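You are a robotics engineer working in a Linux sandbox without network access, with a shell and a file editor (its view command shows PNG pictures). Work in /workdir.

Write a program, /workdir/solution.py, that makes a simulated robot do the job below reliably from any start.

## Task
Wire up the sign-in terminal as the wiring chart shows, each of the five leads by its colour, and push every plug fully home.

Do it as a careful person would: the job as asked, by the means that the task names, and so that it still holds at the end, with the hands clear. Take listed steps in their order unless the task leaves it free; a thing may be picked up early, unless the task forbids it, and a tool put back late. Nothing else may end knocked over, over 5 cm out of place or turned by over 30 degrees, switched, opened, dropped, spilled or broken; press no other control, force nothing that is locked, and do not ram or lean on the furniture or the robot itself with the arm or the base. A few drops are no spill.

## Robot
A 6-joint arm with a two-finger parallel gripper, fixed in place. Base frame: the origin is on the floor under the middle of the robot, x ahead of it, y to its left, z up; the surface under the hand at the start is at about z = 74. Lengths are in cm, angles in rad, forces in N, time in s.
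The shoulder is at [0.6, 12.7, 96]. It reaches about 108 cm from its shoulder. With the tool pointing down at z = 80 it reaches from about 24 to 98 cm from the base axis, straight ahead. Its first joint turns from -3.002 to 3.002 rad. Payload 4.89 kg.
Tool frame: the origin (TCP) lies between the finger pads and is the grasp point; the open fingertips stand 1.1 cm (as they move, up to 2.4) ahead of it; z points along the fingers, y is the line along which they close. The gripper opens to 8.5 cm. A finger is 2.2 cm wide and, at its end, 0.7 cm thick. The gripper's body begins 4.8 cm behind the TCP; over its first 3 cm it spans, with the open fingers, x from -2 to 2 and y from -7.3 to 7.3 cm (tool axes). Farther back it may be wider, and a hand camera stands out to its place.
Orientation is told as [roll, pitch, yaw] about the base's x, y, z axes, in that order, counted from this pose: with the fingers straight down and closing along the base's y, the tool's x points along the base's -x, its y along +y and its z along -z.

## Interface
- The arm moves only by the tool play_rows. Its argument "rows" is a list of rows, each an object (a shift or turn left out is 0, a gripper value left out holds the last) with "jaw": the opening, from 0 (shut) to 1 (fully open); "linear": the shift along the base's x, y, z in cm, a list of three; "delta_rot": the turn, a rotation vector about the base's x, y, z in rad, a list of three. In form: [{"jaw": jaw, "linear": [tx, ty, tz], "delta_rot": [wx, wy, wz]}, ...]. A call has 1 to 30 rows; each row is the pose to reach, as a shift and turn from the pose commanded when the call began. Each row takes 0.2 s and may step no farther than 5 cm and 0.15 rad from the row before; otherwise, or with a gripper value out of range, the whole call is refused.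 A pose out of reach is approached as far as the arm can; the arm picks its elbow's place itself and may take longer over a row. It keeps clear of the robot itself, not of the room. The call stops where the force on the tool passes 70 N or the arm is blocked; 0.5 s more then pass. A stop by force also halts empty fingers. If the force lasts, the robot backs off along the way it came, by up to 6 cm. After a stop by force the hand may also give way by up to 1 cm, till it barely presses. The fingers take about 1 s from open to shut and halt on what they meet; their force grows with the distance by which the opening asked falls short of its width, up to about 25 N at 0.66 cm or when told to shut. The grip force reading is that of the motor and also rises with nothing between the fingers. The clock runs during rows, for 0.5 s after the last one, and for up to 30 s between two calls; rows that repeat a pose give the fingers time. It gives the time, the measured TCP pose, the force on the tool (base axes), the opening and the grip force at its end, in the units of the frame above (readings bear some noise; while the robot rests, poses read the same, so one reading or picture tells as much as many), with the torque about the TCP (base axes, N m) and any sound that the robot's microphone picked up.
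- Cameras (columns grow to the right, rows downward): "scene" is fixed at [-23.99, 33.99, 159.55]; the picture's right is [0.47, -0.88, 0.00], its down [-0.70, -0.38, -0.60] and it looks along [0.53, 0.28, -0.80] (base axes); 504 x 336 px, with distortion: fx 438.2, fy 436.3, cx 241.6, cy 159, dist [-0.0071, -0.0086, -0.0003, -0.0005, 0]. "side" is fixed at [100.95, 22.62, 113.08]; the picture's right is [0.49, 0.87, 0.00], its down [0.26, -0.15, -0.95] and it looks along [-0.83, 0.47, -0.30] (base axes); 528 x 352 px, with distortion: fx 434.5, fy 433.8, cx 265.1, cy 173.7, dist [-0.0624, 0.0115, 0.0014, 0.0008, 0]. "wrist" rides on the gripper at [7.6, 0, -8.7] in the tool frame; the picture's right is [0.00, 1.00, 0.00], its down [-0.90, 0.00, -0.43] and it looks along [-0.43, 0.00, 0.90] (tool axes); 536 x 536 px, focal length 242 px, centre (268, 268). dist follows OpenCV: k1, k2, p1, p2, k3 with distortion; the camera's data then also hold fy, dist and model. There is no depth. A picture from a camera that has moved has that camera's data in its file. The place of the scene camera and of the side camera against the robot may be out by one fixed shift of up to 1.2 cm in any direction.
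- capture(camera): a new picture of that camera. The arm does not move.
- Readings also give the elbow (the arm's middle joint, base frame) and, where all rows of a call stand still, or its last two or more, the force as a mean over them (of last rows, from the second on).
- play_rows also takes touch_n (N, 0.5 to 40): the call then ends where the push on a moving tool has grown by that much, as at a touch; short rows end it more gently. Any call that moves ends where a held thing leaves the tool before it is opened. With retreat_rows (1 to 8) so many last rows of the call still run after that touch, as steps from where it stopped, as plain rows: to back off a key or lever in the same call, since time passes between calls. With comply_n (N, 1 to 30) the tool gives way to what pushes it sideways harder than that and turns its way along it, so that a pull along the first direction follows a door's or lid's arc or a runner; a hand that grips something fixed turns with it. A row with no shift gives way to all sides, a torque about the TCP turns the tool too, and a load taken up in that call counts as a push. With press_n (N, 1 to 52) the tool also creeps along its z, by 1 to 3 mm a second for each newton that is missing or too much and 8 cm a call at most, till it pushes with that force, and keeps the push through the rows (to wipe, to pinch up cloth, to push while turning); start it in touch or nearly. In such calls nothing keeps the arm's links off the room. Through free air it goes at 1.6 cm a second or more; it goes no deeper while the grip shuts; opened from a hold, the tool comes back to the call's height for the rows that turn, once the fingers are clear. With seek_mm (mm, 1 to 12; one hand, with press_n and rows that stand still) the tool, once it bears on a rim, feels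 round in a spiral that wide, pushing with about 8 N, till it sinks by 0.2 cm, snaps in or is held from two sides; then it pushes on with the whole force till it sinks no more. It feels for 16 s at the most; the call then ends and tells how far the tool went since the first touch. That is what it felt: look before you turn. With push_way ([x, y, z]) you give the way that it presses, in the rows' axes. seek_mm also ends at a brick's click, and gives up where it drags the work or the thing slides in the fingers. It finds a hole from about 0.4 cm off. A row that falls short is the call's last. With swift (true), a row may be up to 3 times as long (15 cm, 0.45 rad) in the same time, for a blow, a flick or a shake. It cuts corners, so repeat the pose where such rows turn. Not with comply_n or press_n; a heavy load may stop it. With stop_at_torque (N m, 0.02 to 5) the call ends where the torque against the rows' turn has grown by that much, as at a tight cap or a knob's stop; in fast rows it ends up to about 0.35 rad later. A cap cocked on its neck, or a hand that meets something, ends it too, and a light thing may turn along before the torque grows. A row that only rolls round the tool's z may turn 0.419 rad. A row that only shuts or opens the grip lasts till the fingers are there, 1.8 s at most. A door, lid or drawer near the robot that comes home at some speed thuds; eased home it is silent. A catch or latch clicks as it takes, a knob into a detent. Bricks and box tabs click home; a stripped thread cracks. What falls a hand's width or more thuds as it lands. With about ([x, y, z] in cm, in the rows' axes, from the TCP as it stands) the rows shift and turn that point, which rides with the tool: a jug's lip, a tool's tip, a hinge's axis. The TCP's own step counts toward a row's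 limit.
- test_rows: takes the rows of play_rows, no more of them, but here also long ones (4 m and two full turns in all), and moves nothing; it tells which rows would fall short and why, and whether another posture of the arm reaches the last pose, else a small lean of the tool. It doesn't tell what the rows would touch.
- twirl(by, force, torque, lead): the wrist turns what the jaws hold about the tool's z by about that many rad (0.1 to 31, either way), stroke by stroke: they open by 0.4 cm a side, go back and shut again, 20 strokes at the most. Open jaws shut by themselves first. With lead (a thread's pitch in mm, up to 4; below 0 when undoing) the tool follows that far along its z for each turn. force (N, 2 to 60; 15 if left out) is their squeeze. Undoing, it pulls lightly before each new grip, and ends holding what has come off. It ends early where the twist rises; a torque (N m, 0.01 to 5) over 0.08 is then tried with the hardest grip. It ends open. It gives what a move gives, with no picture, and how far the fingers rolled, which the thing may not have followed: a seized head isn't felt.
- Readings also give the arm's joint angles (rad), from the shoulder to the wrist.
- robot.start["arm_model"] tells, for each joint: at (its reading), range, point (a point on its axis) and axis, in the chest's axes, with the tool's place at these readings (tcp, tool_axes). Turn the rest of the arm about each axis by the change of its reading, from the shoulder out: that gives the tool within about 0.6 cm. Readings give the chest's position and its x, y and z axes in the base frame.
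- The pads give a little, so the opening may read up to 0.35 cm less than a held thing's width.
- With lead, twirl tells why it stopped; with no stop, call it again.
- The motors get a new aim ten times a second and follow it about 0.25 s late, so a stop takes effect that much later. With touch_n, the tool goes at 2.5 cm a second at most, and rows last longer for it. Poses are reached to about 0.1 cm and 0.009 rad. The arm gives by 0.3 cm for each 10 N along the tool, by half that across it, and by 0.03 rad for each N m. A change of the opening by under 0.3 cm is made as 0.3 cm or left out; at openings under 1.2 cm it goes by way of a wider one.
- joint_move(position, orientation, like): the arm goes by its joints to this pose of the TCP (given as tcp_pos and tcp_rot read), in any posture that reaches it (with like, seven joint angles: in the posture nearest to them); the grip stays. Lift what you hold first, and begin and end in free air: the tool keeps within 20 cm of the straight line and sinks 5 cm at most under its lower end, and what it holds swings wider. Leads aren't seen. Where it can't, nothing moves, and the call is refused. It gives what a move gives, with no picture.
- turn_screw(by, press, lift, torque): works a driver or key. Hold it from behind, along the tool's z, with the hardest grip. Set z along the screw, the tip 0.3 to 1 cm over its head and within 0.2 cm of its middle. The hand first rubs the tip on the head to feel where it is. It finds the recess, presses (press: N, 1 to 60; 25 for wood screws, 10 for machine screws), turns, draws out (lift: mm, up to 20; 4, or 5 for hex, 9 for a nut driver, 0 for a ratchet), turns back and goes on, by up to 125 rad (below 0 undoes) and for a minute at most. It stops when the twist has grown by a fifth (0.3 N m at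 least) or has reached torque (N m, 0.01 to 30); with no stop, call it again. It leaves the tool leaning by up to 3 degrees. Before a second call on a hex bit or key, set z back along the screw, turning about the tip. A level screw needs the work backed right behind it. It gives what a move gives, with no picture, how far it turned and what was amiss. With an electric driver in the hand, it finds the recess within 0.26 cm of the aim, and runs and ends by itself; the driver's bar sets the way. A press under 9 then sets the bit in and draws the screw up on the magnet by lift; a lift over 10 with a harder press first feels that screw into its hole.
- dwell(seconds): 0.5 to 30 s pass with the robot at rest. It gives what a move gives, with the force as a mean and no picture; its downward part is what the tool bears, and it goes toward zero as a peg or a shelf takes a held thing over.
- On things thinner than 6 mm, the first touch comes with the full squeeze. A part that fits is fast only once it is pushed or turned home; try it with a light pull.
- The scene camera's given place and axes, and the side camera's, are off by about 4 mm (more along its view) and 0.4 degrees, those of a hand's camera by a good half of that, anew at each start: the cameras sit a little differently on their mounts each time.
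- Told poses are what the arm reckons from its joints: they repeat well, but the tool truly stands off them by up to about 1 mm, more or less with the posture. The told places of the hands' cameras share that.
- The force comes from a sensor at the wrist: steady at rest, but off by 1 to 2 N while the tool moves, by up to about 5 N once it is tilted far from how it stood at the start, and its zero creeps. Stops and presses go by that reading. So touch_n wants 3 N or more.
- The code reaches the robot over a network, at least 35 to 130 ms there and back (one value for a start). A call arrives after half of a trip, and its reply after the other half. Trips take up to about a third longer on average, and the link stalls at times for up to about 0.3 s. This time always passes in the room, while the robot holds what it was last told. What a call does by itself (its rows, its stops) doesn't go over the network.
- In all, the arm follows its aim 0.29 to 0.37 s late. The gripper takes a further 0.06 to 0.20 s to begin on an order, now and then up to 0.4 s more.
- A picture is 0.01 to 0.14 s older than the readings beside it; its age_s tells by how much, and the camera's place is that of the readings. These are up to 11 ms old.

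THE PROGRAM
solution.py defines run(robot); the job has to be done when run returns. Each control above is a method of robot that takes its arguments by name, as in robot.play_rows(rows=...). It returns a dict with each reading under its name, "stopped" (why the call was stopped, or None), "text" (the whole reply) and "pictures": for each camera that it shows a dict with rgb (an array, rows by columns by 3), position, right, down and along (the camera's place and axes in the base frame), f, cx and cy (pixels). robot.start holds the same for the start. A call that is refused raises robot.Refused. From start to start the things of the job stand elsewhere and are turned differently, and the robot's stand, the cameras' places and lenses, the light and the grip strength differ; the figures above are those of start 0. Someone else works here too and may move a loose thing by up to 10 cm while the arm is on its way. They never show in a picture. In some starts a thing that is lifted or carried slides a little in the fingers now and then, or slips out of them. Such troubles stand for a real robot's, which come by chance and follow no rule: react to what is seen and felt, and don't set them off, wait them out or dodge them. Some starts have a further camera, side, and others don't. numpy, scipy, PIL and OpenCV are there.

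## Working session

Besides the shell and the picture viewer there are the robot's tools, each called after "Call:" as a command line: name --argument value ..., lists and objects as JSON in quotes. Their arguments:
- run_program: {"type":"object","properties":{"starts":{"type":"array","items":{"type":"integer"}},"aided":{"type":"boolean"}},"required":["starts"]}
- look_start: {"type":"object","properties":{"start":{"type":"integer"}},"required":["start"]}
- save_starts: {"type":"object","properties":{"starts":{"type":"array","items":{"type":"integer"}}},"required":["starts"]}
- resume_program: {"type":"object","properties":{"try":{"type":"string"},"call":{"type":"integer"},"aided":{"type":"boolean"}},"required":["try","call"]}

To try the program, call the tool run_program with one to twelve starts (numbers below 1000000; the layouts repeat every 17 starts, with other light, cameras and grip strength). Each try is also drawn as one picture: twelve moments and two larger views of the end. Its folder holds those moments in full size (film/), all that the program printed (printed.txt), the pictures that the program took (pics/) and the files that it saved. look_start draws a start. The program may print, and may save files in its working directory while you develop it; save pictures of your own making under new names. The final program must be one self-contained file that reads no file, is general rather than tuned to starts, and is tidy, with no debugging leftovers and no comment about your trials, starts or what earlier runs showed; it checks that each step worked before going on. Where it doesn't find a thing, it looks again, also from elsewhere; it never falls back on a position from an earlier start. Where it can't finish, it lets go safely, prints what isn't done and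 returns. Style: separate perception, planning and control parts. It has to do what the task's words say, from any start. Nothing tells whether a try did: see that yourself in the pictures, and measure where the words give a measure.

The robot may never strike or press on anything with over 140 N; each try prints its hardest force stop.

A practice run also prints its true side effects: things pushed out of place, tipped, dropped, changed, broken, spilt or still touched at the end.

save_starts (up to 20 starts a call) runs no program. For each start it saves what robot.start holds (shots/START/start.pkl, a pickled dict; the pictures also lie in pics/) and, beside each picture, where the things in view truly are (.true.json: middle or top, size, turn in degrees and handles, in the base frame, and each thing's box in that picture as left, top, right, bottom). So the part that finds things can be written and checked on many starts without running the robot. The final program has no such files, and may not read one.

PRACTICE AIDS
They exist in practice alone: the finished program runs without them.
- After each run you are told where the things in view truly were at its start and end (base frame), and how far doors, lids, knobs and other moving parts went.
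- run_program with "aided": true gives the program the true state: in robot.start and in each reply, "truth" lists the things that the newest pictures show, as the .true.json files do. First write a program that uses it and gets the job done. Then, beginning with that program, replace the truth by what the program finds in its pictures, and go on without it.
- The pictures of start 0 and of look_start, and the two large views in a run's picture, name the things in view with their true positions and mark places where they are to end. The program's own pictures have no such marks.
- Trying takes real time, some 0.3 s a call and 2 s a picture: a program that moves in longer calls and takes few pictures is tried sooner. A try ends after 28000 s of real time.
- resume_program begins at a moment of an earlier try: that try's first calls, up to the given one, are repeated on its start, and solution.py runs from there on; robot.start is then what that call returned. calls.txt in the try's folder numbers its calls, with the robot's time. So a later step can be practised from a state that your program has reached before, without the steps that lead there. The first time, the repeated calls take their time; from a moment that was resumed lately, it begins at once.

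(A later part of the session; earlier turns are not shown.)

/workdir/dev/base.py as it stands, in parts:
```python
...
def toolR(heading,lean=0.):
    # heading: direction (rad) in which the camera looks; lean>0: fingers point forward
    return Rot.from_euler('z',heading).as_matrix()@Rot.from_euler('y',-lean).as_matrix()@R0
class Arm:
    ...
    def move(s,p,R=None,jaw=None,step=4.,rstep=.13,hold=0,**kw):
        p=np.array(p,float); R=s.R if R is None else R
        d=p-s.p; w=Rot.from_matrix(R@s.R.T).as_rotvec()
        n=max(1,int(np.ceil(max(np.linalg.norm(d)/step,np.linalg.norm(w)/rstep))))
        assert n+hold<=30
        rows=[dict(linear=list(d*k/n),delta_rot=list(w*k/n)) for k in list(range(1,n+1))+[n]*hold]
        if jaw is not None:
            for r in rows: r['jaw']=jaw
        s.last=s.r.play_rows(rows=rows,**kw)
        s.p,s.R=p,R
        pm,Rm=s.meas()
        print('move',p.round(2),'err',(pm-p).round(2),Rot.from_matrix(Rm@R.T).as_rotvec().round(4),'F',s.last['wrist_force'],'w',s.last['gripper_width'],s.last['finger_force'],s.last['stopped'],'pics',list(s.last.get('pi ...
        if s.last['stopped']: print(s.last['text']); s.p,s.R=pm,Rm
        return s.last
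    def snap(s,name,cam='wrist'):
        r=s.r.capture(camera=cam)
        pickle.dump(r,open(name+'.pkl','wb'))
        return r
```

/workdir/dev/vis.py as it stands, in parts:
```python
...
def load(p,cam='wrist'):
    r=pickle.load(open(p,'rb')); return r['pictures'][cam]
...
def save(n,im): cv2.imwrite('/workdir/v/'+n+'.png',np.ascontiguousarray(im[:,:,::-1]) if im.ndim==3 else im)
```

View /workdir/v/a.png

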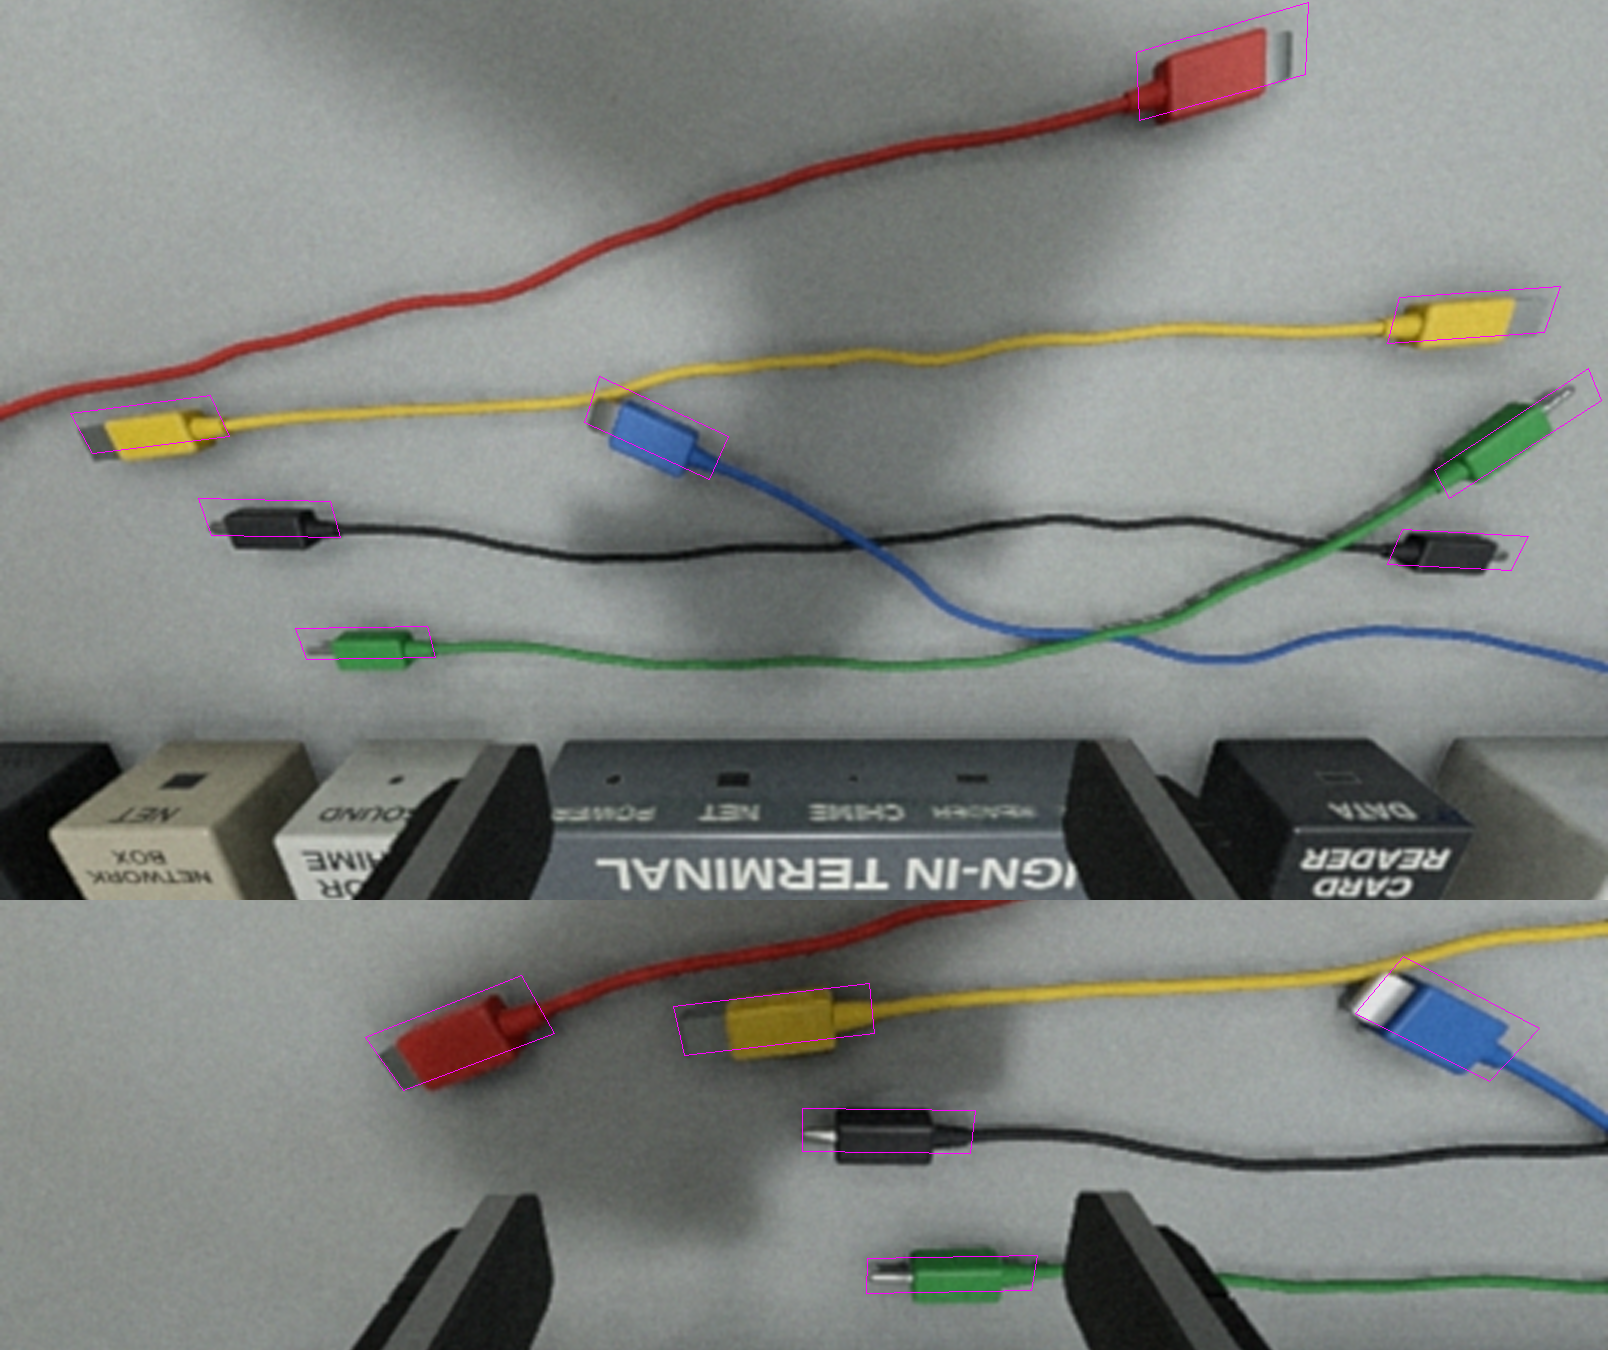

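```bash
cd /workdir; cat dev/base.py > solution.py; cat >> solution.py <<'EOF'
def run(robot):
    a=Arm(robot)
    H=np.pi/2
    P=np.array([t['centre'] for t in robot.start['truth'] if 'plug' in t['name']])
    c=P.mean(0); print(c)
    a.move([c[0],c[1]+6,112],toolR(H),hold=2); a.snap('over')
    a.move([c[0],c[1]-4,100],toolR(H,0.35),hold=2); a.snap('over2')
    a.move([c[0],c[1]-10,85],toolR(H,0.0),hold=2); a.snap('tips')
EOF
cd dev; python3 -c "
from vis import *
ims=[]
for i in [0,1,4,9,10,13]:
    c=pickle.load(open(f'../shots/{i}/start.pkl','rb'))['pictures']['wrist']
    im=c['rgb']; im=np.hstack([im[290:380,120:210],im[290:380,326:416]])
    ims.append(cv2.resize((255*(im/255.)**.6).astype(np.uint8),None,fx=4,fy=4,interpolation=cv2.INTER_CUBIC))
save('a',np.vstack([np.hstack(ims[i:i+2]) for i in [0,2,4]]))
"
```

```text
(no output)
```

View /workdir/v/a.png

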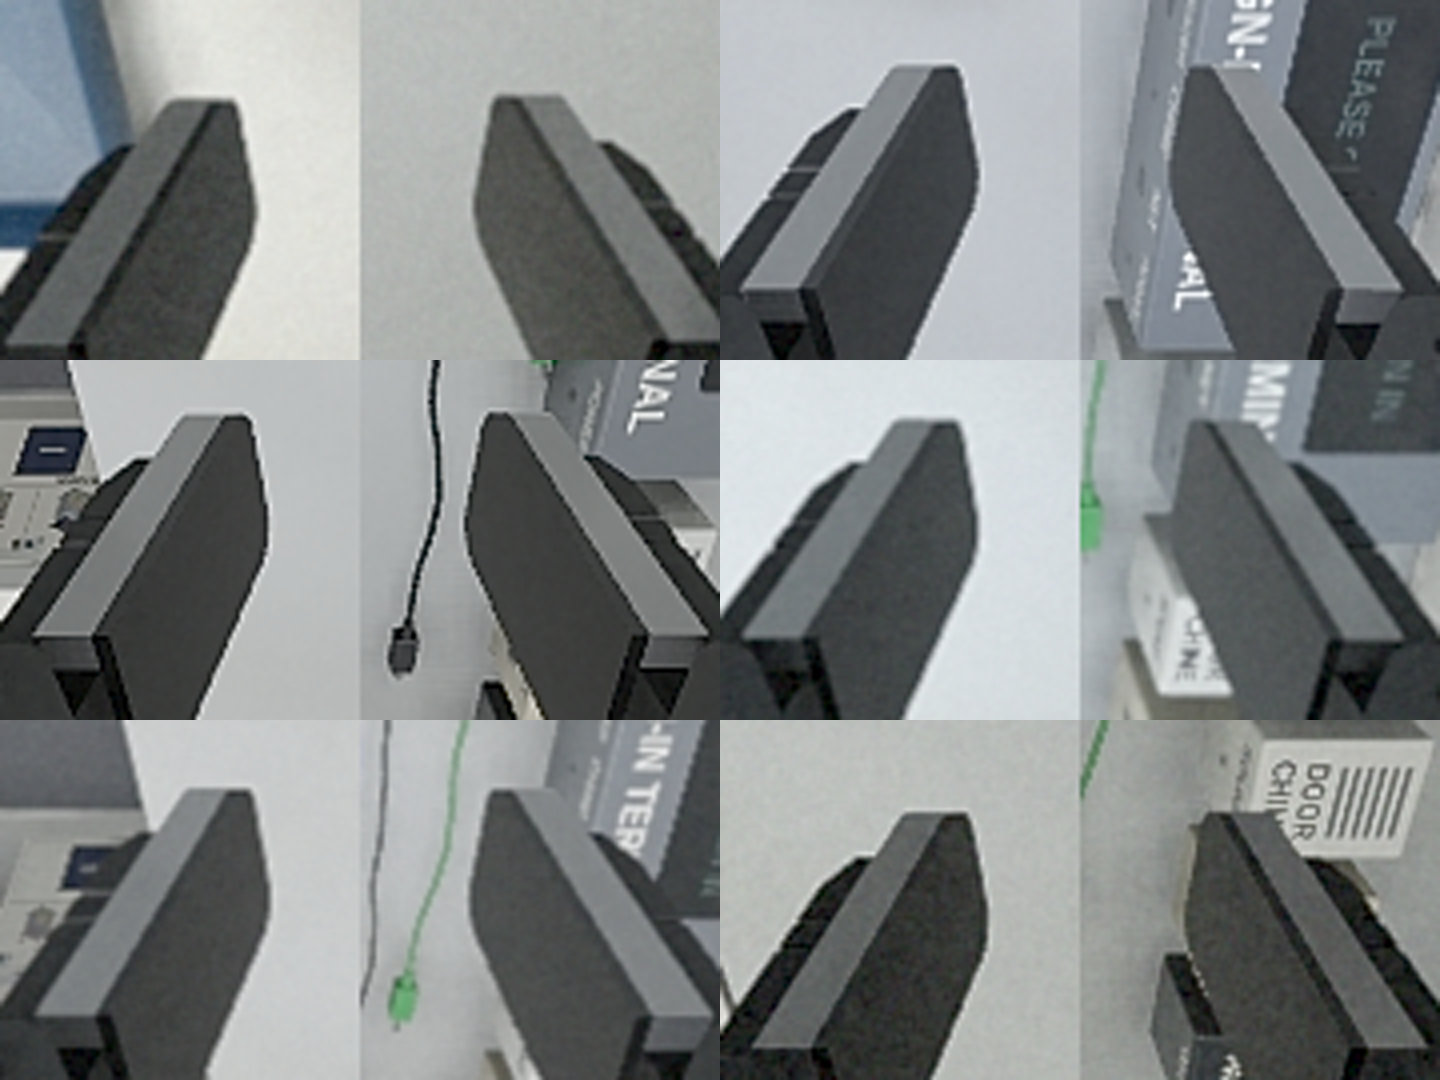

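Call:
run_program --starts '[0,1,2,3,4,5,6,7,8]' --aided true

```text
start 0: the program ran to its end; ended at 8 s after 6 calls; force stops 0; side effects: none; picture: runs/004_start0/film.png
truly, at the start (base frame, cm): blue lead middle [12.9, 71.0, 74.3]; blue plug middle [33.2, 63.8, 74.6], turned -115.0 degrees; blue plug middle [-8.6, 74.2, 74.6], turned 77.0 degrees; red lead middle [37.7, 58.5, 74.2]; red plug middle [16.1, 53.3, 74.6], turned 104.0 degrees; red plug middle [59.1, 64.1, 74.6], turned -69.0 degrees; green lead middle [23.4, 71.6, 74.4]; green plug middle [45.5, 72.3, 74.6], turned -89.0 degrees; green plug middle [3.2, 63.9, 74.7], turned 132.0 degrees; yellow lead middle [28.5, 61.6, 74.2]; yellow plug middle [6.2, 60.0, 74.6], turned 94.0 degrees; yellow plug middle [50.8, 63.7, 74.6], turned -83.0 degrees; black lead middle [25.7, 67.7, 74.2]; black plug middle [47.7, 67.1, 74.6], turned -91.0 degrees; black plug middle [3.5, 68.2, 74.6], turned 87.0 degrees; blue tray middle [69.0, 7.0, 75.7], turned -90.0 degrees
truly, at the end (base frame, cm): blue lead middle [12.9, 71.0, 74.3]; blue plug middle [33.2, 63.8, 74.6], turned -115.0 degrees; blue plug middle [-8.6, 74.2, 74.6], turned 77.0 degrees; red lead middle [37.7, 58.5, 74.2]; red plug middle [16.1, 53.3, 74.6], turned 104.0 degrees; red plug middle [59.1, 64.1, 74.6], turned -69.0 degrees; green lead middle [23.4, 71.6, 74.4]; green plug middle [45.5, 72.3, 74.6], turned -89.0 degrees; green plug middle [3.2, 63.9, 74.7], turned 132.0 degrees; yellow lead middle [28.5, 61.6, 74.2]; yellow plug middle [6.2, 60.0, 74.6], turned 94.0 degrees; yellow plug middle [50.8, 63.7, 74.6], turned -83.0 degrees; black lead middle [25.7, 67.7, 74.2]; black plug middle [47.7,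 67.1, 74.6], turned -91.0 degrees; black plug middle [3.5, 68.2, 74.6], turned 87.0 degrees; wiring chart middle [22.5, 97.0, 88.7], turned 3.0 degrees
[25.67 65.06 74.61]
move [ 25.67  71.06 112.  ] err [-0.07  0.02  0.  ] [-0.002  -0.      0.0002] F [-0.2, -0.6, -0.2] w 8.51 0.0 None pics []
move [ 25.67  61.06 100.  ] err [-0.09 -0.01  0.02] [-0.001  -0.0019  0.0025] F [0.5, -0.1, 0.5] w 8.51 0.1 None pics []
move [25.67 55.06 85.  ] err [-0.03  0.06  0.02] [ 0.003  -0.004   0.0042] F [0.1, -0.3, -0.2] w 8.51 0.1 None pics []

start 1: the program ran to its end; ended at 8 s after 6 calls; force stops 0; side effects: none; picture: runs/004_start1/film.png
truly, at the start (base frame, cm): blue lead middle [21.5, 50.4, 74.2]; blue plug middle [42.7, 55.3, 74.6], turned -87.0 degrees; blue plug middle [0.5, 43.9, 74.6], turned 103.0 degrees; red lead middle [29.2, 44.7, 74.2]; red plug middle [7.1, 44.0, 74.6], turned 92.0 degrees; red plug middle [51.4, 45.5, 74.6], turned -88.0 degrees; green lead middle [37.2, 60.4, 74.2]; green plug middle [59.3, 56.7, 74.6], turned -99.0 degrees; green plug middle [15.1, 64.1, 74.6], turned 80.0 degrees; yellow lead middle [35.9, 49.1, 74.3]; yellow plug middle [14.2, 51.4, 74.7], turned 72.0 degrees; yellow plug middle [58.1, 50.6, 74.6], turned -87.0 degrees; black lead middle [17.3, 60.0, 74.2]; black plug middle [39.4, 59.0, 74.6], turned -93.0 degrees; black plug middle [-4.9, 61.0, 74.6], turned 87.0 degrees; wiring chart middle [23.5, 88.5, 88.7], turned 1.0 degrees
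truly, at the end (base frame, cm): blue lead middle [21.5, 50.4, 74.2]; blue plug middle [42.7, 55.3, 74.6], turned -87.0 degrees; blue plug middle [0.5, 43.9, 74.6], turned 103.0 degrees; red lead middle [29.2, 44.7, 74.2]; red plug middle [7.1, 44.0, 74.6], turned 92.0 degrees; red plug middle [51.4, 45.5, 74.6], turned -88.0 degrees; green lead middle [37.2, 60.4, 74.2]; green plug middle [59.3, 56.7, 74.6], turned -99.0 degrees; green plug middle [15.1, 64.1, 74.6], turned 80.0 degrees; yellow lead middle [35.9, 49.1, 74.3]; yellow plug middle [14.2, 51.4, 74.7], turned 72.0 degrees; yellow plug middle [58.1, 50.6, 74.6], turned -87.0 degrees; black lead middle [17.3, 60.0, 74.2]; black plug middle [39.4, 59.0, 74.6], turned -93.0 degrees; black plug middle [-4.9, 61.0, 74.6], turned 87.0 degrees; wiring chart middle [23.5, 88.5, 88.7], turned 1.0 degrees
[28.29 53.15 74.61]
move [ 28.29  59.15 112.  ] err [-0.04 -0.03 -0.03] [-0.002   0.003   0.0032] F [-0.7, -0.4, 0.4] w 8.52 0.2 None pics []
move [ 28.29  49.15 100.  ] err [-0.03  0.01  0.01] [0.001  0.     0.0032] F [0.3, 1.0, 0.1] w 8.52 0.1 None pics []
move [28.29 43.15 85.  ] err [-0.02 -0.03 -0.04] [ 0.004  -0.002   0.0032] F [0.1, 0.2, 0.1] w 8.52 0.1 None pics []

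start 2: the program ran to its end; ended at 8 s after 6 calls; force stops 0; side effects: none; picture: runs/004_start2/film.png
truly, at the start (base frame, cm): blue lead middle [32.2, 47.1, 74.3]; blue plug middle [53.7, 51.1, 74.8], turned -88.0 degrees; blue plug middle [10.8, 42.8, 74.6], turned 91.0 degrees; red lead middle [29.0, 46.0, 74.2]; red plug middle [6.9, 46.9, 74.6], turned 89.0 degrees; red plug middle [51.2, 45.6, 74.6], turned -90.0 degrees; green lead middle [42.3, 62.1, 74.3]; green plug middle [64.6, 61.2, 74.6], turned -91.0 degrees; green plug middle [19.9, 63.2, 74.6], turned 89.0 degrees; yellow lead middle [40.0, 51.6, 74.2]; yellow plug middle [17.6, 51.3, 74.6], turned 91.0 degrees; yellow plug middle [62.3, 51.8, 74.6], turned -86.0 degrees; black lead middle [29.6, 61.0, 74.2]; black plug middle [51.6, 63.2, 74.6], turned -85.0 degrees; black plug middle [7.6, 59.0, 74.6], turned 92.0 degrees
truly, at the end (base frame, cm): blue lead middle [32.2, 47.1, 74.3]; blue plug middle [53.7, 51.1, 74.8], turned -88.0 degrees; blue plug middle [10.8, 42.8, 74.6], turned 91.0 degrees; red lead middle [29.0, 46.0, 74.2]; red plug middle [6.9, 46.9, 74.6], turned 89.0 degrees; red plug middle [51.2, 45.6, 74.6], turned -90.0 degrees; green lead middle [42.3, 62.1, 74.3]; green plug middle [64.6, 61.2, 74.6], turned -91.0 degrees; green plug middle [19.9, 63.2, 74.6], turned 89.0 degrees; yellow lead middle [40.0, 51.6, 74.2]; yellow plug middle [17.6, 51.3, 74.6], turned 91.0 degrees; yellow plug middle [62.3, 51.8, 74.6], turned -86.0 degrees; black lead middle [29.6, 61.0, 74.2]; black plug middle [51.6, 63.2, 74.6], turned -85.0 degrees; black plug middle [7.6, 59.0, 74.6], turned 92.0 degrees; wiring chart middle [38.7, 88.5, 88.7],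 turned -1.0 degrees
[34.62 53.61 74.62]
move [ 34.62  59.61 112.  ] err [ 0.01  0.02 -0.01] [ 0.      0.003  -0.0018] F [-0.2, -0.3, 0.6] w 8.52 0.0 None pics []
move [ 34.62  49.61 100.  ] err [-0.06  0.02 -0.02] [-0.004  -0.0047  0.0005] F [-0.2, 0.4, 0.0] w 8.52 0.1 None pics []
move [34.62 43.61 85.  ] err [-0.03  0.01 -0.03] [-0.      0.003   0.0022] F [-0.1, 0.1, 0.5] w 8.52 0.1 None pics []

start 3: the program ran to its end; ended at 8 s after 6 calls; force stops 0; side effects: none; picture: runs/004_start3/film.png
truly, at the start (base frame, cm): blue lead middle [30.6, 53.9, 74.2]; blue plug middle [52.8, 53.4, 74.6], turned -90.0 degrees; blue plug middle [8.5, 53.6, 74.6], turned 95.0 degrees; red lead middle [27.2, 46.0, 74.2]; red plug middle [5.1, 46.9, 74.6], turned 88.0 degrees; red plug middle [49.3, 45.1, 74.6], turned -92.0 degrees; green lead middle [32.3, 61.7, 74.2]; green plug middle [54.7, 61.7, 74.6], turned -90.0 degrees; green plug middle [9.9, 61.7, 74.6], turned 90.0 degrees; yellow lead middle [43.7, 54.2, 74.4]; yellow plug middle [22.3, 49.7, 74.6], turned 87.0 degrees; yellow plug middle [64.8, 60.9, 74.6], turned -77.0 degrees; black lead middle [22.7, 59.8, 74.2]; black plug middle [44.9, 59.6, 74.6], turned -86.0 degrees; black plug middle [0.7, 61.8, 74.6], turned 83.0 degrees
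truly, at the end (base frame, cm): blue lead middle [30.6, 53.9, 74.2]; blue plug middle [52.8, 53.4, 74.6], turned -90.0 degrees; blue plug middle [8.5, 53.6, 74.6], turned 95.0 degrees; red lead middle [27.2, 46.0, 74.2]; red plug middle [5.1, 46.9, 74.6], turned 88.0 degrees; red plug middle [49.3, 45.1, 74.6], turned -92.0 degrees; green lead middle [32.3, 61.7, 74.2]; green plug middle [54.7, 61.7, 74.6], turned -90.0 degrees; green plug middle [9.9, 61.7, 74.6], turned 90.0 degrees; yellow lead middle [43.7, 54.2, 74.4]; yellow plug middle [22.3, 49.7, 74.6], turned 87.0 degrees; yellow plug middle [64.8, 60.9, 74.6], turned -77.0 degrees; black lead middle [22.7, 59.8, 74.2]; black plug middle [44.9, 59.6, 74.6], turned -86.0 degrees; black plug middle [0.7, 61.8, 74.6], turned 83.0 degrees; wiring chart middle [31.2, 89.4, 88.7], turned -2.0 degrees
[31.3  55.44 74.6 ]
move [ 31.3   61.44 112.  ] err [-0.05  0.04 -0.03] [ 0.     -0.002   0.0002] F [-0.2, 0.3, 0.3] w 8.53 0.1 None pics []
move [ 31.3   51.44 100.  ] err [-0.08 -0.03  0.01] [-0.003  -0.0019  0.0025] F [-0.6, 0.8, 0.9] w 8.53 0.0 None pics []
move [31.3  45.44 85.  ] err [-0.06 -0.03 -0.01] [0.     0.     0.0032] F [0.2, -0.1, 0.4] w 8.53 0.0 None pics []

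start 4: the program ran to its end; ended at 8 s after 6 calls; force stops 0; side effects: none; picture: runs/004_start4/film.png
truly, at the start (base frame, cm): blue lead middle [23.9, 59.3, 74.2]; blue plug middle [46.1, 59.1, 74.6], turned -91.0 degrees; blue plug middle [1.8, 59.6, 74.6], turned 90.0 degrees; red lead middle [46.5, 49.5, 74.3]; red plug middle [24.6, 48.3, 74.6], turned 86.0 degrees; red plug middle [68.4, 51.8, 74.6], turned -86.0 degrees; green lead middle [28.1, 63.9, 74.3]; green plug middle [48.8, 70.9, 74.6], turned -72.0 degrees; green plug middle [7.3, 64.8, 74.6], turned 68.0 degrees; yellow lead middle [43.6, 49.4, 74.2]; yellow plug middle [21.9, 54.4, 74.6], turned 85.0 degrees; yellow plug middle [65.4, 44.5, 74.6], turned -94.0 degrees; black lead middle [48.2, 66.6, 74.2]; black plug middle [70.3, 66.7, 74.6], turned -92.0 degrees; black plug middle [26.2, 68.2, 74.6], turned 84.0 degrees
truly, at the end (base frame, cm): blue lead middle [23.9, 59.3, 74.2]; blue plug middle [46.1, 59.1, 74.6], turned -91.0 degrees; blue plug middle [1.8, 59.6, 74.6], turned 90.0 degrees; red lead middle [46.5, 49.5, 74.3]; red plug middle [24.6, 48.3, 74.6], turned 86.0 degrees; red plug middle [68.4, 51.8, 74.6], turned -86.0 degrees; green lead middle [28.1, 63.9, 74.3]; green plug middle [48.8, 70.9, 74.6], turned -72.0 degrees; green plug middle [7.3, 64.8, 74.6], turned 68.0 degrees; yellow lead middle [43.6, 49.4, 74.2]; yellow plug middle [21.9, 54.4, 74.6], turned 85.0 degrees; yellow plug middle [65.4, 44.5, 74.6], turned -94.0 degrees; black lead middle [48.2, 66.6, 74.2]; black plug middle [70.3, 66.7, 74.6], turned -92.0 degrees; black plug middle [26.2, 68.2, 74.6], turned 84.0 degrees; wiring chart middle [40.9, 94.7, 88.7],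 turned -1.0 degrees
[38.08 58.83 74.6 ]
move [ 38.08  64.83 112.  ] err [-0.05 -0.01  0.02] [-0.002  -0.      0.0002] F [-0.4, -0.4, 0.1] w 8.53 0.0 None pics []
move [ 38.08  54.83 100.  ] err [-0.04  0.01  0.03] [ 0.002  -0.0047 -0.0005] F [-0.1, 0.5, 0.5] w 8.53 0.1 None pics []
move [38.08 48.83 85.  ] err [-0.07 -0.   -0.01] [ 0.002  -0.002   0.0022] F [0.1, -0.2, 0.8] w 8.53 0.0 None pics []

start 5: the program ran to its end; ended at 8 s after 6 calls; force stops 0; side effects: none; picture: runs/004_start5/film.png
truly, at the start (base frame, cm): blue lead middle [29.1, 54.6, 74.2]; blue plug middle [51.2, 56.5, 74.6], turned -84.0 degrees; blue plug middle [7.0, 53.4, 74.6], turned 91.0 degrees; red lead middle [47.1, 49.8, 74.2]; red plug middle [25.0, 51.1, 74.6], turned 87.0 degrees; red plug middle [69.2, 48.5, 74.6], turned -93.0 degrees; green lead middle [38.2, 62.0, 74.2]; green plug middle [60.6, 61.9, 74.6], turned -90.0 degrees; green plug middle [15.8, 62.1, 74.6], turned 90.0 degrees; yellow lead middle [38.6, 44.5, 74.2]; yellow plug middle [16.9, 49.8, 74.6], turned 76.0 degrees; yellow plug middle [60.3, 39.2, 74.6], turned -104.0 degrees; black lead middle [42.9, 54.4, 74.3]; black plug middle [65.0, 54.4, 74.6], turned -90.0 degrees; black plug middle [21.1, 56.8, 74.7], turned 72.0 degrees
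truly, at the end (base frame, cm): blue lead middle [29.1, 54.6, 74.2]; blue plug middle [51.2, 56.5, 74.6], turned -84.0 degrees; blue plug middle [7.0, 53.4, 74.6], turned 91.0 degrees; red lead middle [47.1, 49.8, 74.2]; red plug middle [25.0, 51.1, 74.6], turned 87.0 degrees; red plug middle [69.2, 48.5, 74.6], turned -93.0 degrees; green lead middle [38.2, 62.0, 74.2]; green plug middle [60.6, 61.9, 74.6], turned -90.0 degrees; green plug middle [15.8, 62.1, 74.6], turned 90.0 degrees; yellow lead middle [38.6, 44.5, 74.2]; yellow plug middle [16.9, 49.8, 74.6], turned 76.0 degrees; yellow plug middle [60.3, 39.2, 74.6], turned -104.0 degrees; black lead middle [42.9, 54.4, 74.3]; black plug middle [65.0, 54.4, 74.6], turned -90.0 degrees; black plug middle [21.1, 56.8, 74.7], turned 72.0 degrees; wiring chart middle [35.9, 86.6, 88.7], turned 5.0 degrees
[39.21 53.37 74.61]
move [ 39.21  59.37 112.  ] err [ 0.   -0.02 -0.02] [ 0.      0.002  -0.0038] F [-0.6, -0.1, -0.1] w 8.51 0.1 None pics []
move [ 39.21  49.37 100.  ] err [-0.05  0.   -0.03] [ 0.004  -0.0019 -0.0005] F [-0.2, 0.0, 0.5] w 8.51 0.1 None pics []
move [39.21 43.37 85.  ] err [ 0.02 -0.05  0.  ] [0.003  0.     0.0012] F [-0.3, 0.4, 0.4] w 8.51 0.1 None pics []

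start 6: the program ran to its end; ended at 8 s after 6 calls; force stops 0; side effects: none; picture: runs/004_start6/film.png
truly, at the start (base frame, cm): blue lead middle [22.2, 54.3, 74.2]; blue plug middle [44.3, 55.9, 74.6], turned -86.0 degrees; blue plug middle [0.1, 52.8, 74.6], turned 94.0 degrees; red lead middle [34.9, 44.7, 74.2]; red plug middle [13.3, 49.2, 74.6], turned 72.0 degrees; red plug middle [56.5, 40.3, 74.6], turned -102.0 degrees; green lead middle [36.4, 63.0, 74.2]; green plug middle [58.8, 63.5, 74.6], turned -91.0 degrees; green plug middle [14.1, 60.8, 74.6], turned 98.0 degrees; yellow lead middle [42.3, 49.6, 74.2]; yellow plug middle [20.1, 50.7, 74.6], turned 81.0 degrees; yellow plug middle [64.6, 49.7, 74.6], turned -90.0 degrees; black lead middle [25.7, 63.7, 74.3]; black plug middle [46.9, 58.7, 74.6], turned -114.0 degrees; black plug middle [3.6, 65.0, 74.6], turned 88.0 degrees
truly, at the end (base frame, cm): blue lead middle [22.2, 54.3, 74.2]; blue plug middle [44.3, 55.9, 74.6], turned -86.0 degrees; blue plug middle [0.1, 52.8, 74.6], turned 94.0 degrees; red lead middle [34.9, 44.7, 74.2]; red plug middle [13.3, 49.2, 74.6], turned 72.0 degrees; red plug middle [56.5, 40.3, 74.6], turned -102.0 degrees; green lead middle [36.4, 63.0, 74.2]; green plug middle [58.8, 63.5, 74.6], turned -91.0 degrees; green plug middle [14.1, 60.8, 74.6], turned 98.0 degrees; yellow lead middle [42.3, 49.6, 74.2]; yellow plug middle [20.1, 50.7, 74.6], turned 81.0 degrees; yellow plug middle [64.6, 49.7, 74.6], turned -90.0 degrees; black lead middle [25.7, 63.7, 74.3]; black plug middle [46.9, 58.7, 74.6], turned -114.0 degrees; black plug middle [3.6, 65.0, 74.6], turned 88.0 degrees; wiring chart middle [35.2, 87.0, 88.7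], turned 3.0 degrees
[32.23 54.66 74.6 ]
move [ 32.23  60.66 112.  ] err [-0.05  0.   -0.02] [-0.004  -0.003  -0.0018] F [0.5, -0.5, -0.9] w 8.53 0.1 None pics []
move [ 32.23  50.66 100.  ] err [-0.04  0.03  0.05] [-0.001  -0.0038 -0.0032] F [0.4, 0.2, -0.3] w 8.53 0.0 None pics []
move [32.23 44.66 85.  ] err [ 0.03  0.01 -0.02] [ 0.      0.     -0.0018] F [0.3, 0.0, 0.4] w 8.53 0.1 None pics []

start 7: the program ran to its end; ended at 8 s after 6 calls; force stops 0; side effects: none; picture: runs/004_start7/film.png
truly, at the start (base frame, cm): blue lead middle [36.5, 55.0, 74.3]; blue plug middle [58.5, 57.4, 74.6], turned -83.0 degrees; blue plug middle [14.5, 52.9, 74.6], turned 96.0 degrees; red lead middle [48.1, 56.7, 74.2]; red plug middle [27.1, 51.2, 74.6], turned 91.0 degrees; red plug middle [69.3, 62.2, 74.6], turned -79.0 degrees; green lead middle [32.1, 66.0, 74.2]; green plug middle [54.2, 68.1, 74.6], turned -89.0 degrees; green plug middle [10.0, 64.7, 74.6], turned 87.0 degrees; yellow lead middle [58.1, 55.7, 74.3]; yellow plug middle [35.8, 56.8, 74.7], turned 84.0 degrees; yellow plug middle [80.4, 55.2, 74.6], turned -92.0 degrees; black lead middle [30.2, 68.7, 74.3]; black plug middle [51.7, 64.1, 74.6], turned -103.0 degrees; black plug middle [8.3, 68.5, 74.6], turned 102.0 degrees
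truly, at the end (base frame, cm): blue lead middle [36.5, 55.0, 74.3]; blue plug middle [58.5, 57.4, 74.6], turned -83.0 degrees; blue plug middle [14.5, 52.9, 74.6], turned 96.0 degrees; red lead middle [48.1, 56.7, 74.2]; red plug middle [27.1, 51.2, 74.6], turned 91.0 degrees; red plug middle [69.3, 62.2, 74.6], turned -79.0 degrees; green lead middle [32.1, 66.0, 74.2]; green plug middle [54.2, 68.1, 74.6], turned -89.0 degrees; green plug middle [10.0, 64.7, 74.6], turned 87.0 degrees; yellow lead middle [58.1, 55.7, 74.3]; yellow plug middle [35.8, 56.8, 74.7], turned 84.0 degrees; yellow plug middle [80.4, 55.2, 74.6], turned -92.0 degrees; black lead middle [30.2, 68.7, 74.3]; black plug middle [51.7, 64.1, 74.6], turned -103.0 degrees; black plug middle [8.3, 68.5, 74.6], turned 102.0 degrees; wiring chart middle [42.1, 93.0, 88.7], turned -2.0 degrees
[40.98 60.11 74.61]
move [ 40.98  66.11 112.  ] err [-0.03 -0.02 -0.02] [-0.001   0.002  -0.0028] F [0.1, -0.3, -0.3] w 8.52 0.1 None pics []
move [ 40.98  56.11 100.  ] err [-0.04  0.01  0.09] [ 0.001   0.0019 -0.0011] F [-0.1, 0.0, -0.7] w 8.52 0.0 None pics []
move [40.98 50.11 85.  ] err [ 0.    0.   -0.07] [0.     0.     0.0002] F [0.2, 0.5, 0.1] w 8.52 0.0 None pics []

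start 8: the program ran to its end; ended at 8 s after 6 calls; force stops 0; side effects: none; picture: runs/004_start8/film.png
truly, at the start (base frame, cm): blue lead middle [22.2, 55.1, 74.2]; blue plug middle [44.3, 54.1, 74.6], turned -92.0 degrees; blue plug middle [0.1, 56.1, 74.6], turned 87.0 degrees; red lead middle [34.5, 49.0, 74.3]; red plug middle [12.9, 48.2, 74.6], turned 111.0 degrees; red plug middle [56.3, 45.9, 74.6], turned -90.0 degrees; green lead middle [20.4, 60.1, 74.2]; green plug middle [42.8, 60.4, 74.6], turned -89.0 degrees; green plug middle [-2.0, 59.8, 74.6], turned 91.0 degrees; yellow lead middle [27.2, 45.5, 74.2]; yellow plug middle [5.2, 42.0, 74.6], turned 99.0 degrees; yellow plug middle [49.2, 48.8, 74.6], turned -87.0 degrees; black lead middle [31.3, 63.1, 74.2]; black plug middle [53.4, 61.9, 74.6], turned -93.0 degrees; black plug middle [9.1, 64.2, 74.6], turned 87.0 degrees; wiring chart middle [38.7, 89.8, 88.7], turned 1.0 degrees
truly, at the end (base frame, cm): blue lead middle [22.2, 55.1, 74.2]; blue plug middle [44.3, 54.1, 74.6], turned -92.0 degrees; blue plug middle [0.1, 56.1, 74.6], turned 87.0 degrees; red lead middle [34.5, 49.0, 74.3]; red plug middle [12.9, 48.2, 74.6], turned 111.0 degrees; red plug middle [56.3, 45.9, 74.6], turned -90.0 degrees; green lead middle [20.4, 60.1, 74.2]; green plug middle [42.8, 60.4, 74.6], turned -89.0 degrees; green plug middle [-2.0, 59.8, 74.6], turned 91.0 degrees; yellow lead middle [27.2, 45.5, 74.2]; yellow plug middle [5.2, 42.0, 74.6], turned 99.0 degrees; yellow plug middle [49.2, 48.8, 74.6], turned -87.0 degrees; black lead middle [31.3, 63.1, 74.2]; black plug middle [53.4, 61.9, 74.6], turned -93.0 degrees; black plug middle [9.1, 64.2, 74.6], turned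 87.0 degrees
[27.13 54.14 74.6 ]
move [ 27.13  60.14 112.  ] err [ 0.01 -0.01  0.  ] [0.     0.     0.0002] F [0.1, -0.8, 0.3] w 8.51 0.1 None pics []
move [ 27.13  50.14 100.  ] err [-0.03 -0.04  0.  ] [ 0.001  -0.0019  0.0035] F [1.4, 0.1, 1.5] w 8.51 0.0 None pics []
move [27.13 44.14 85.  ] err [-0.03 -0.02  0.  ] [-0.      0.002   0.0012] F [-0.1, 0.0, 0.5] w 8.51 0.0 None pics []
```

```bash
cd /workdir; sed -i "s/^        print('move'/        log('move'/; s/if s.last\['stopped'\]: print(/if s.last['stopped']: log(/" dev/base.py; cat >> dev/base.py <<'EOF'
def log(*a):
    with open('log.txt','a') as f: print(*a,file=f)
EOF
cat dev/base.py > solution.py; cat >> solution.py <<'EOF'
def run(robot):
    a=Arm(robot)
    H=np.pi/2
    P=np.array([t['centre'] for t in robot.start['truth'] if 'plug' in t['name']])
    c=P.mean(0)
    a.move([c[0],c[1]+6,112],toolR(H),hold=2); a.snap('over')
    a.move([c[0],c[1]-4,100],toolR(H,0.35),hold=2); a.snap('over2')
    a.move([c[0],c[1]-10,85],toolR(H,0.0),hold=2); a.snap('tips')
EOF
```

```text
(no output)
```

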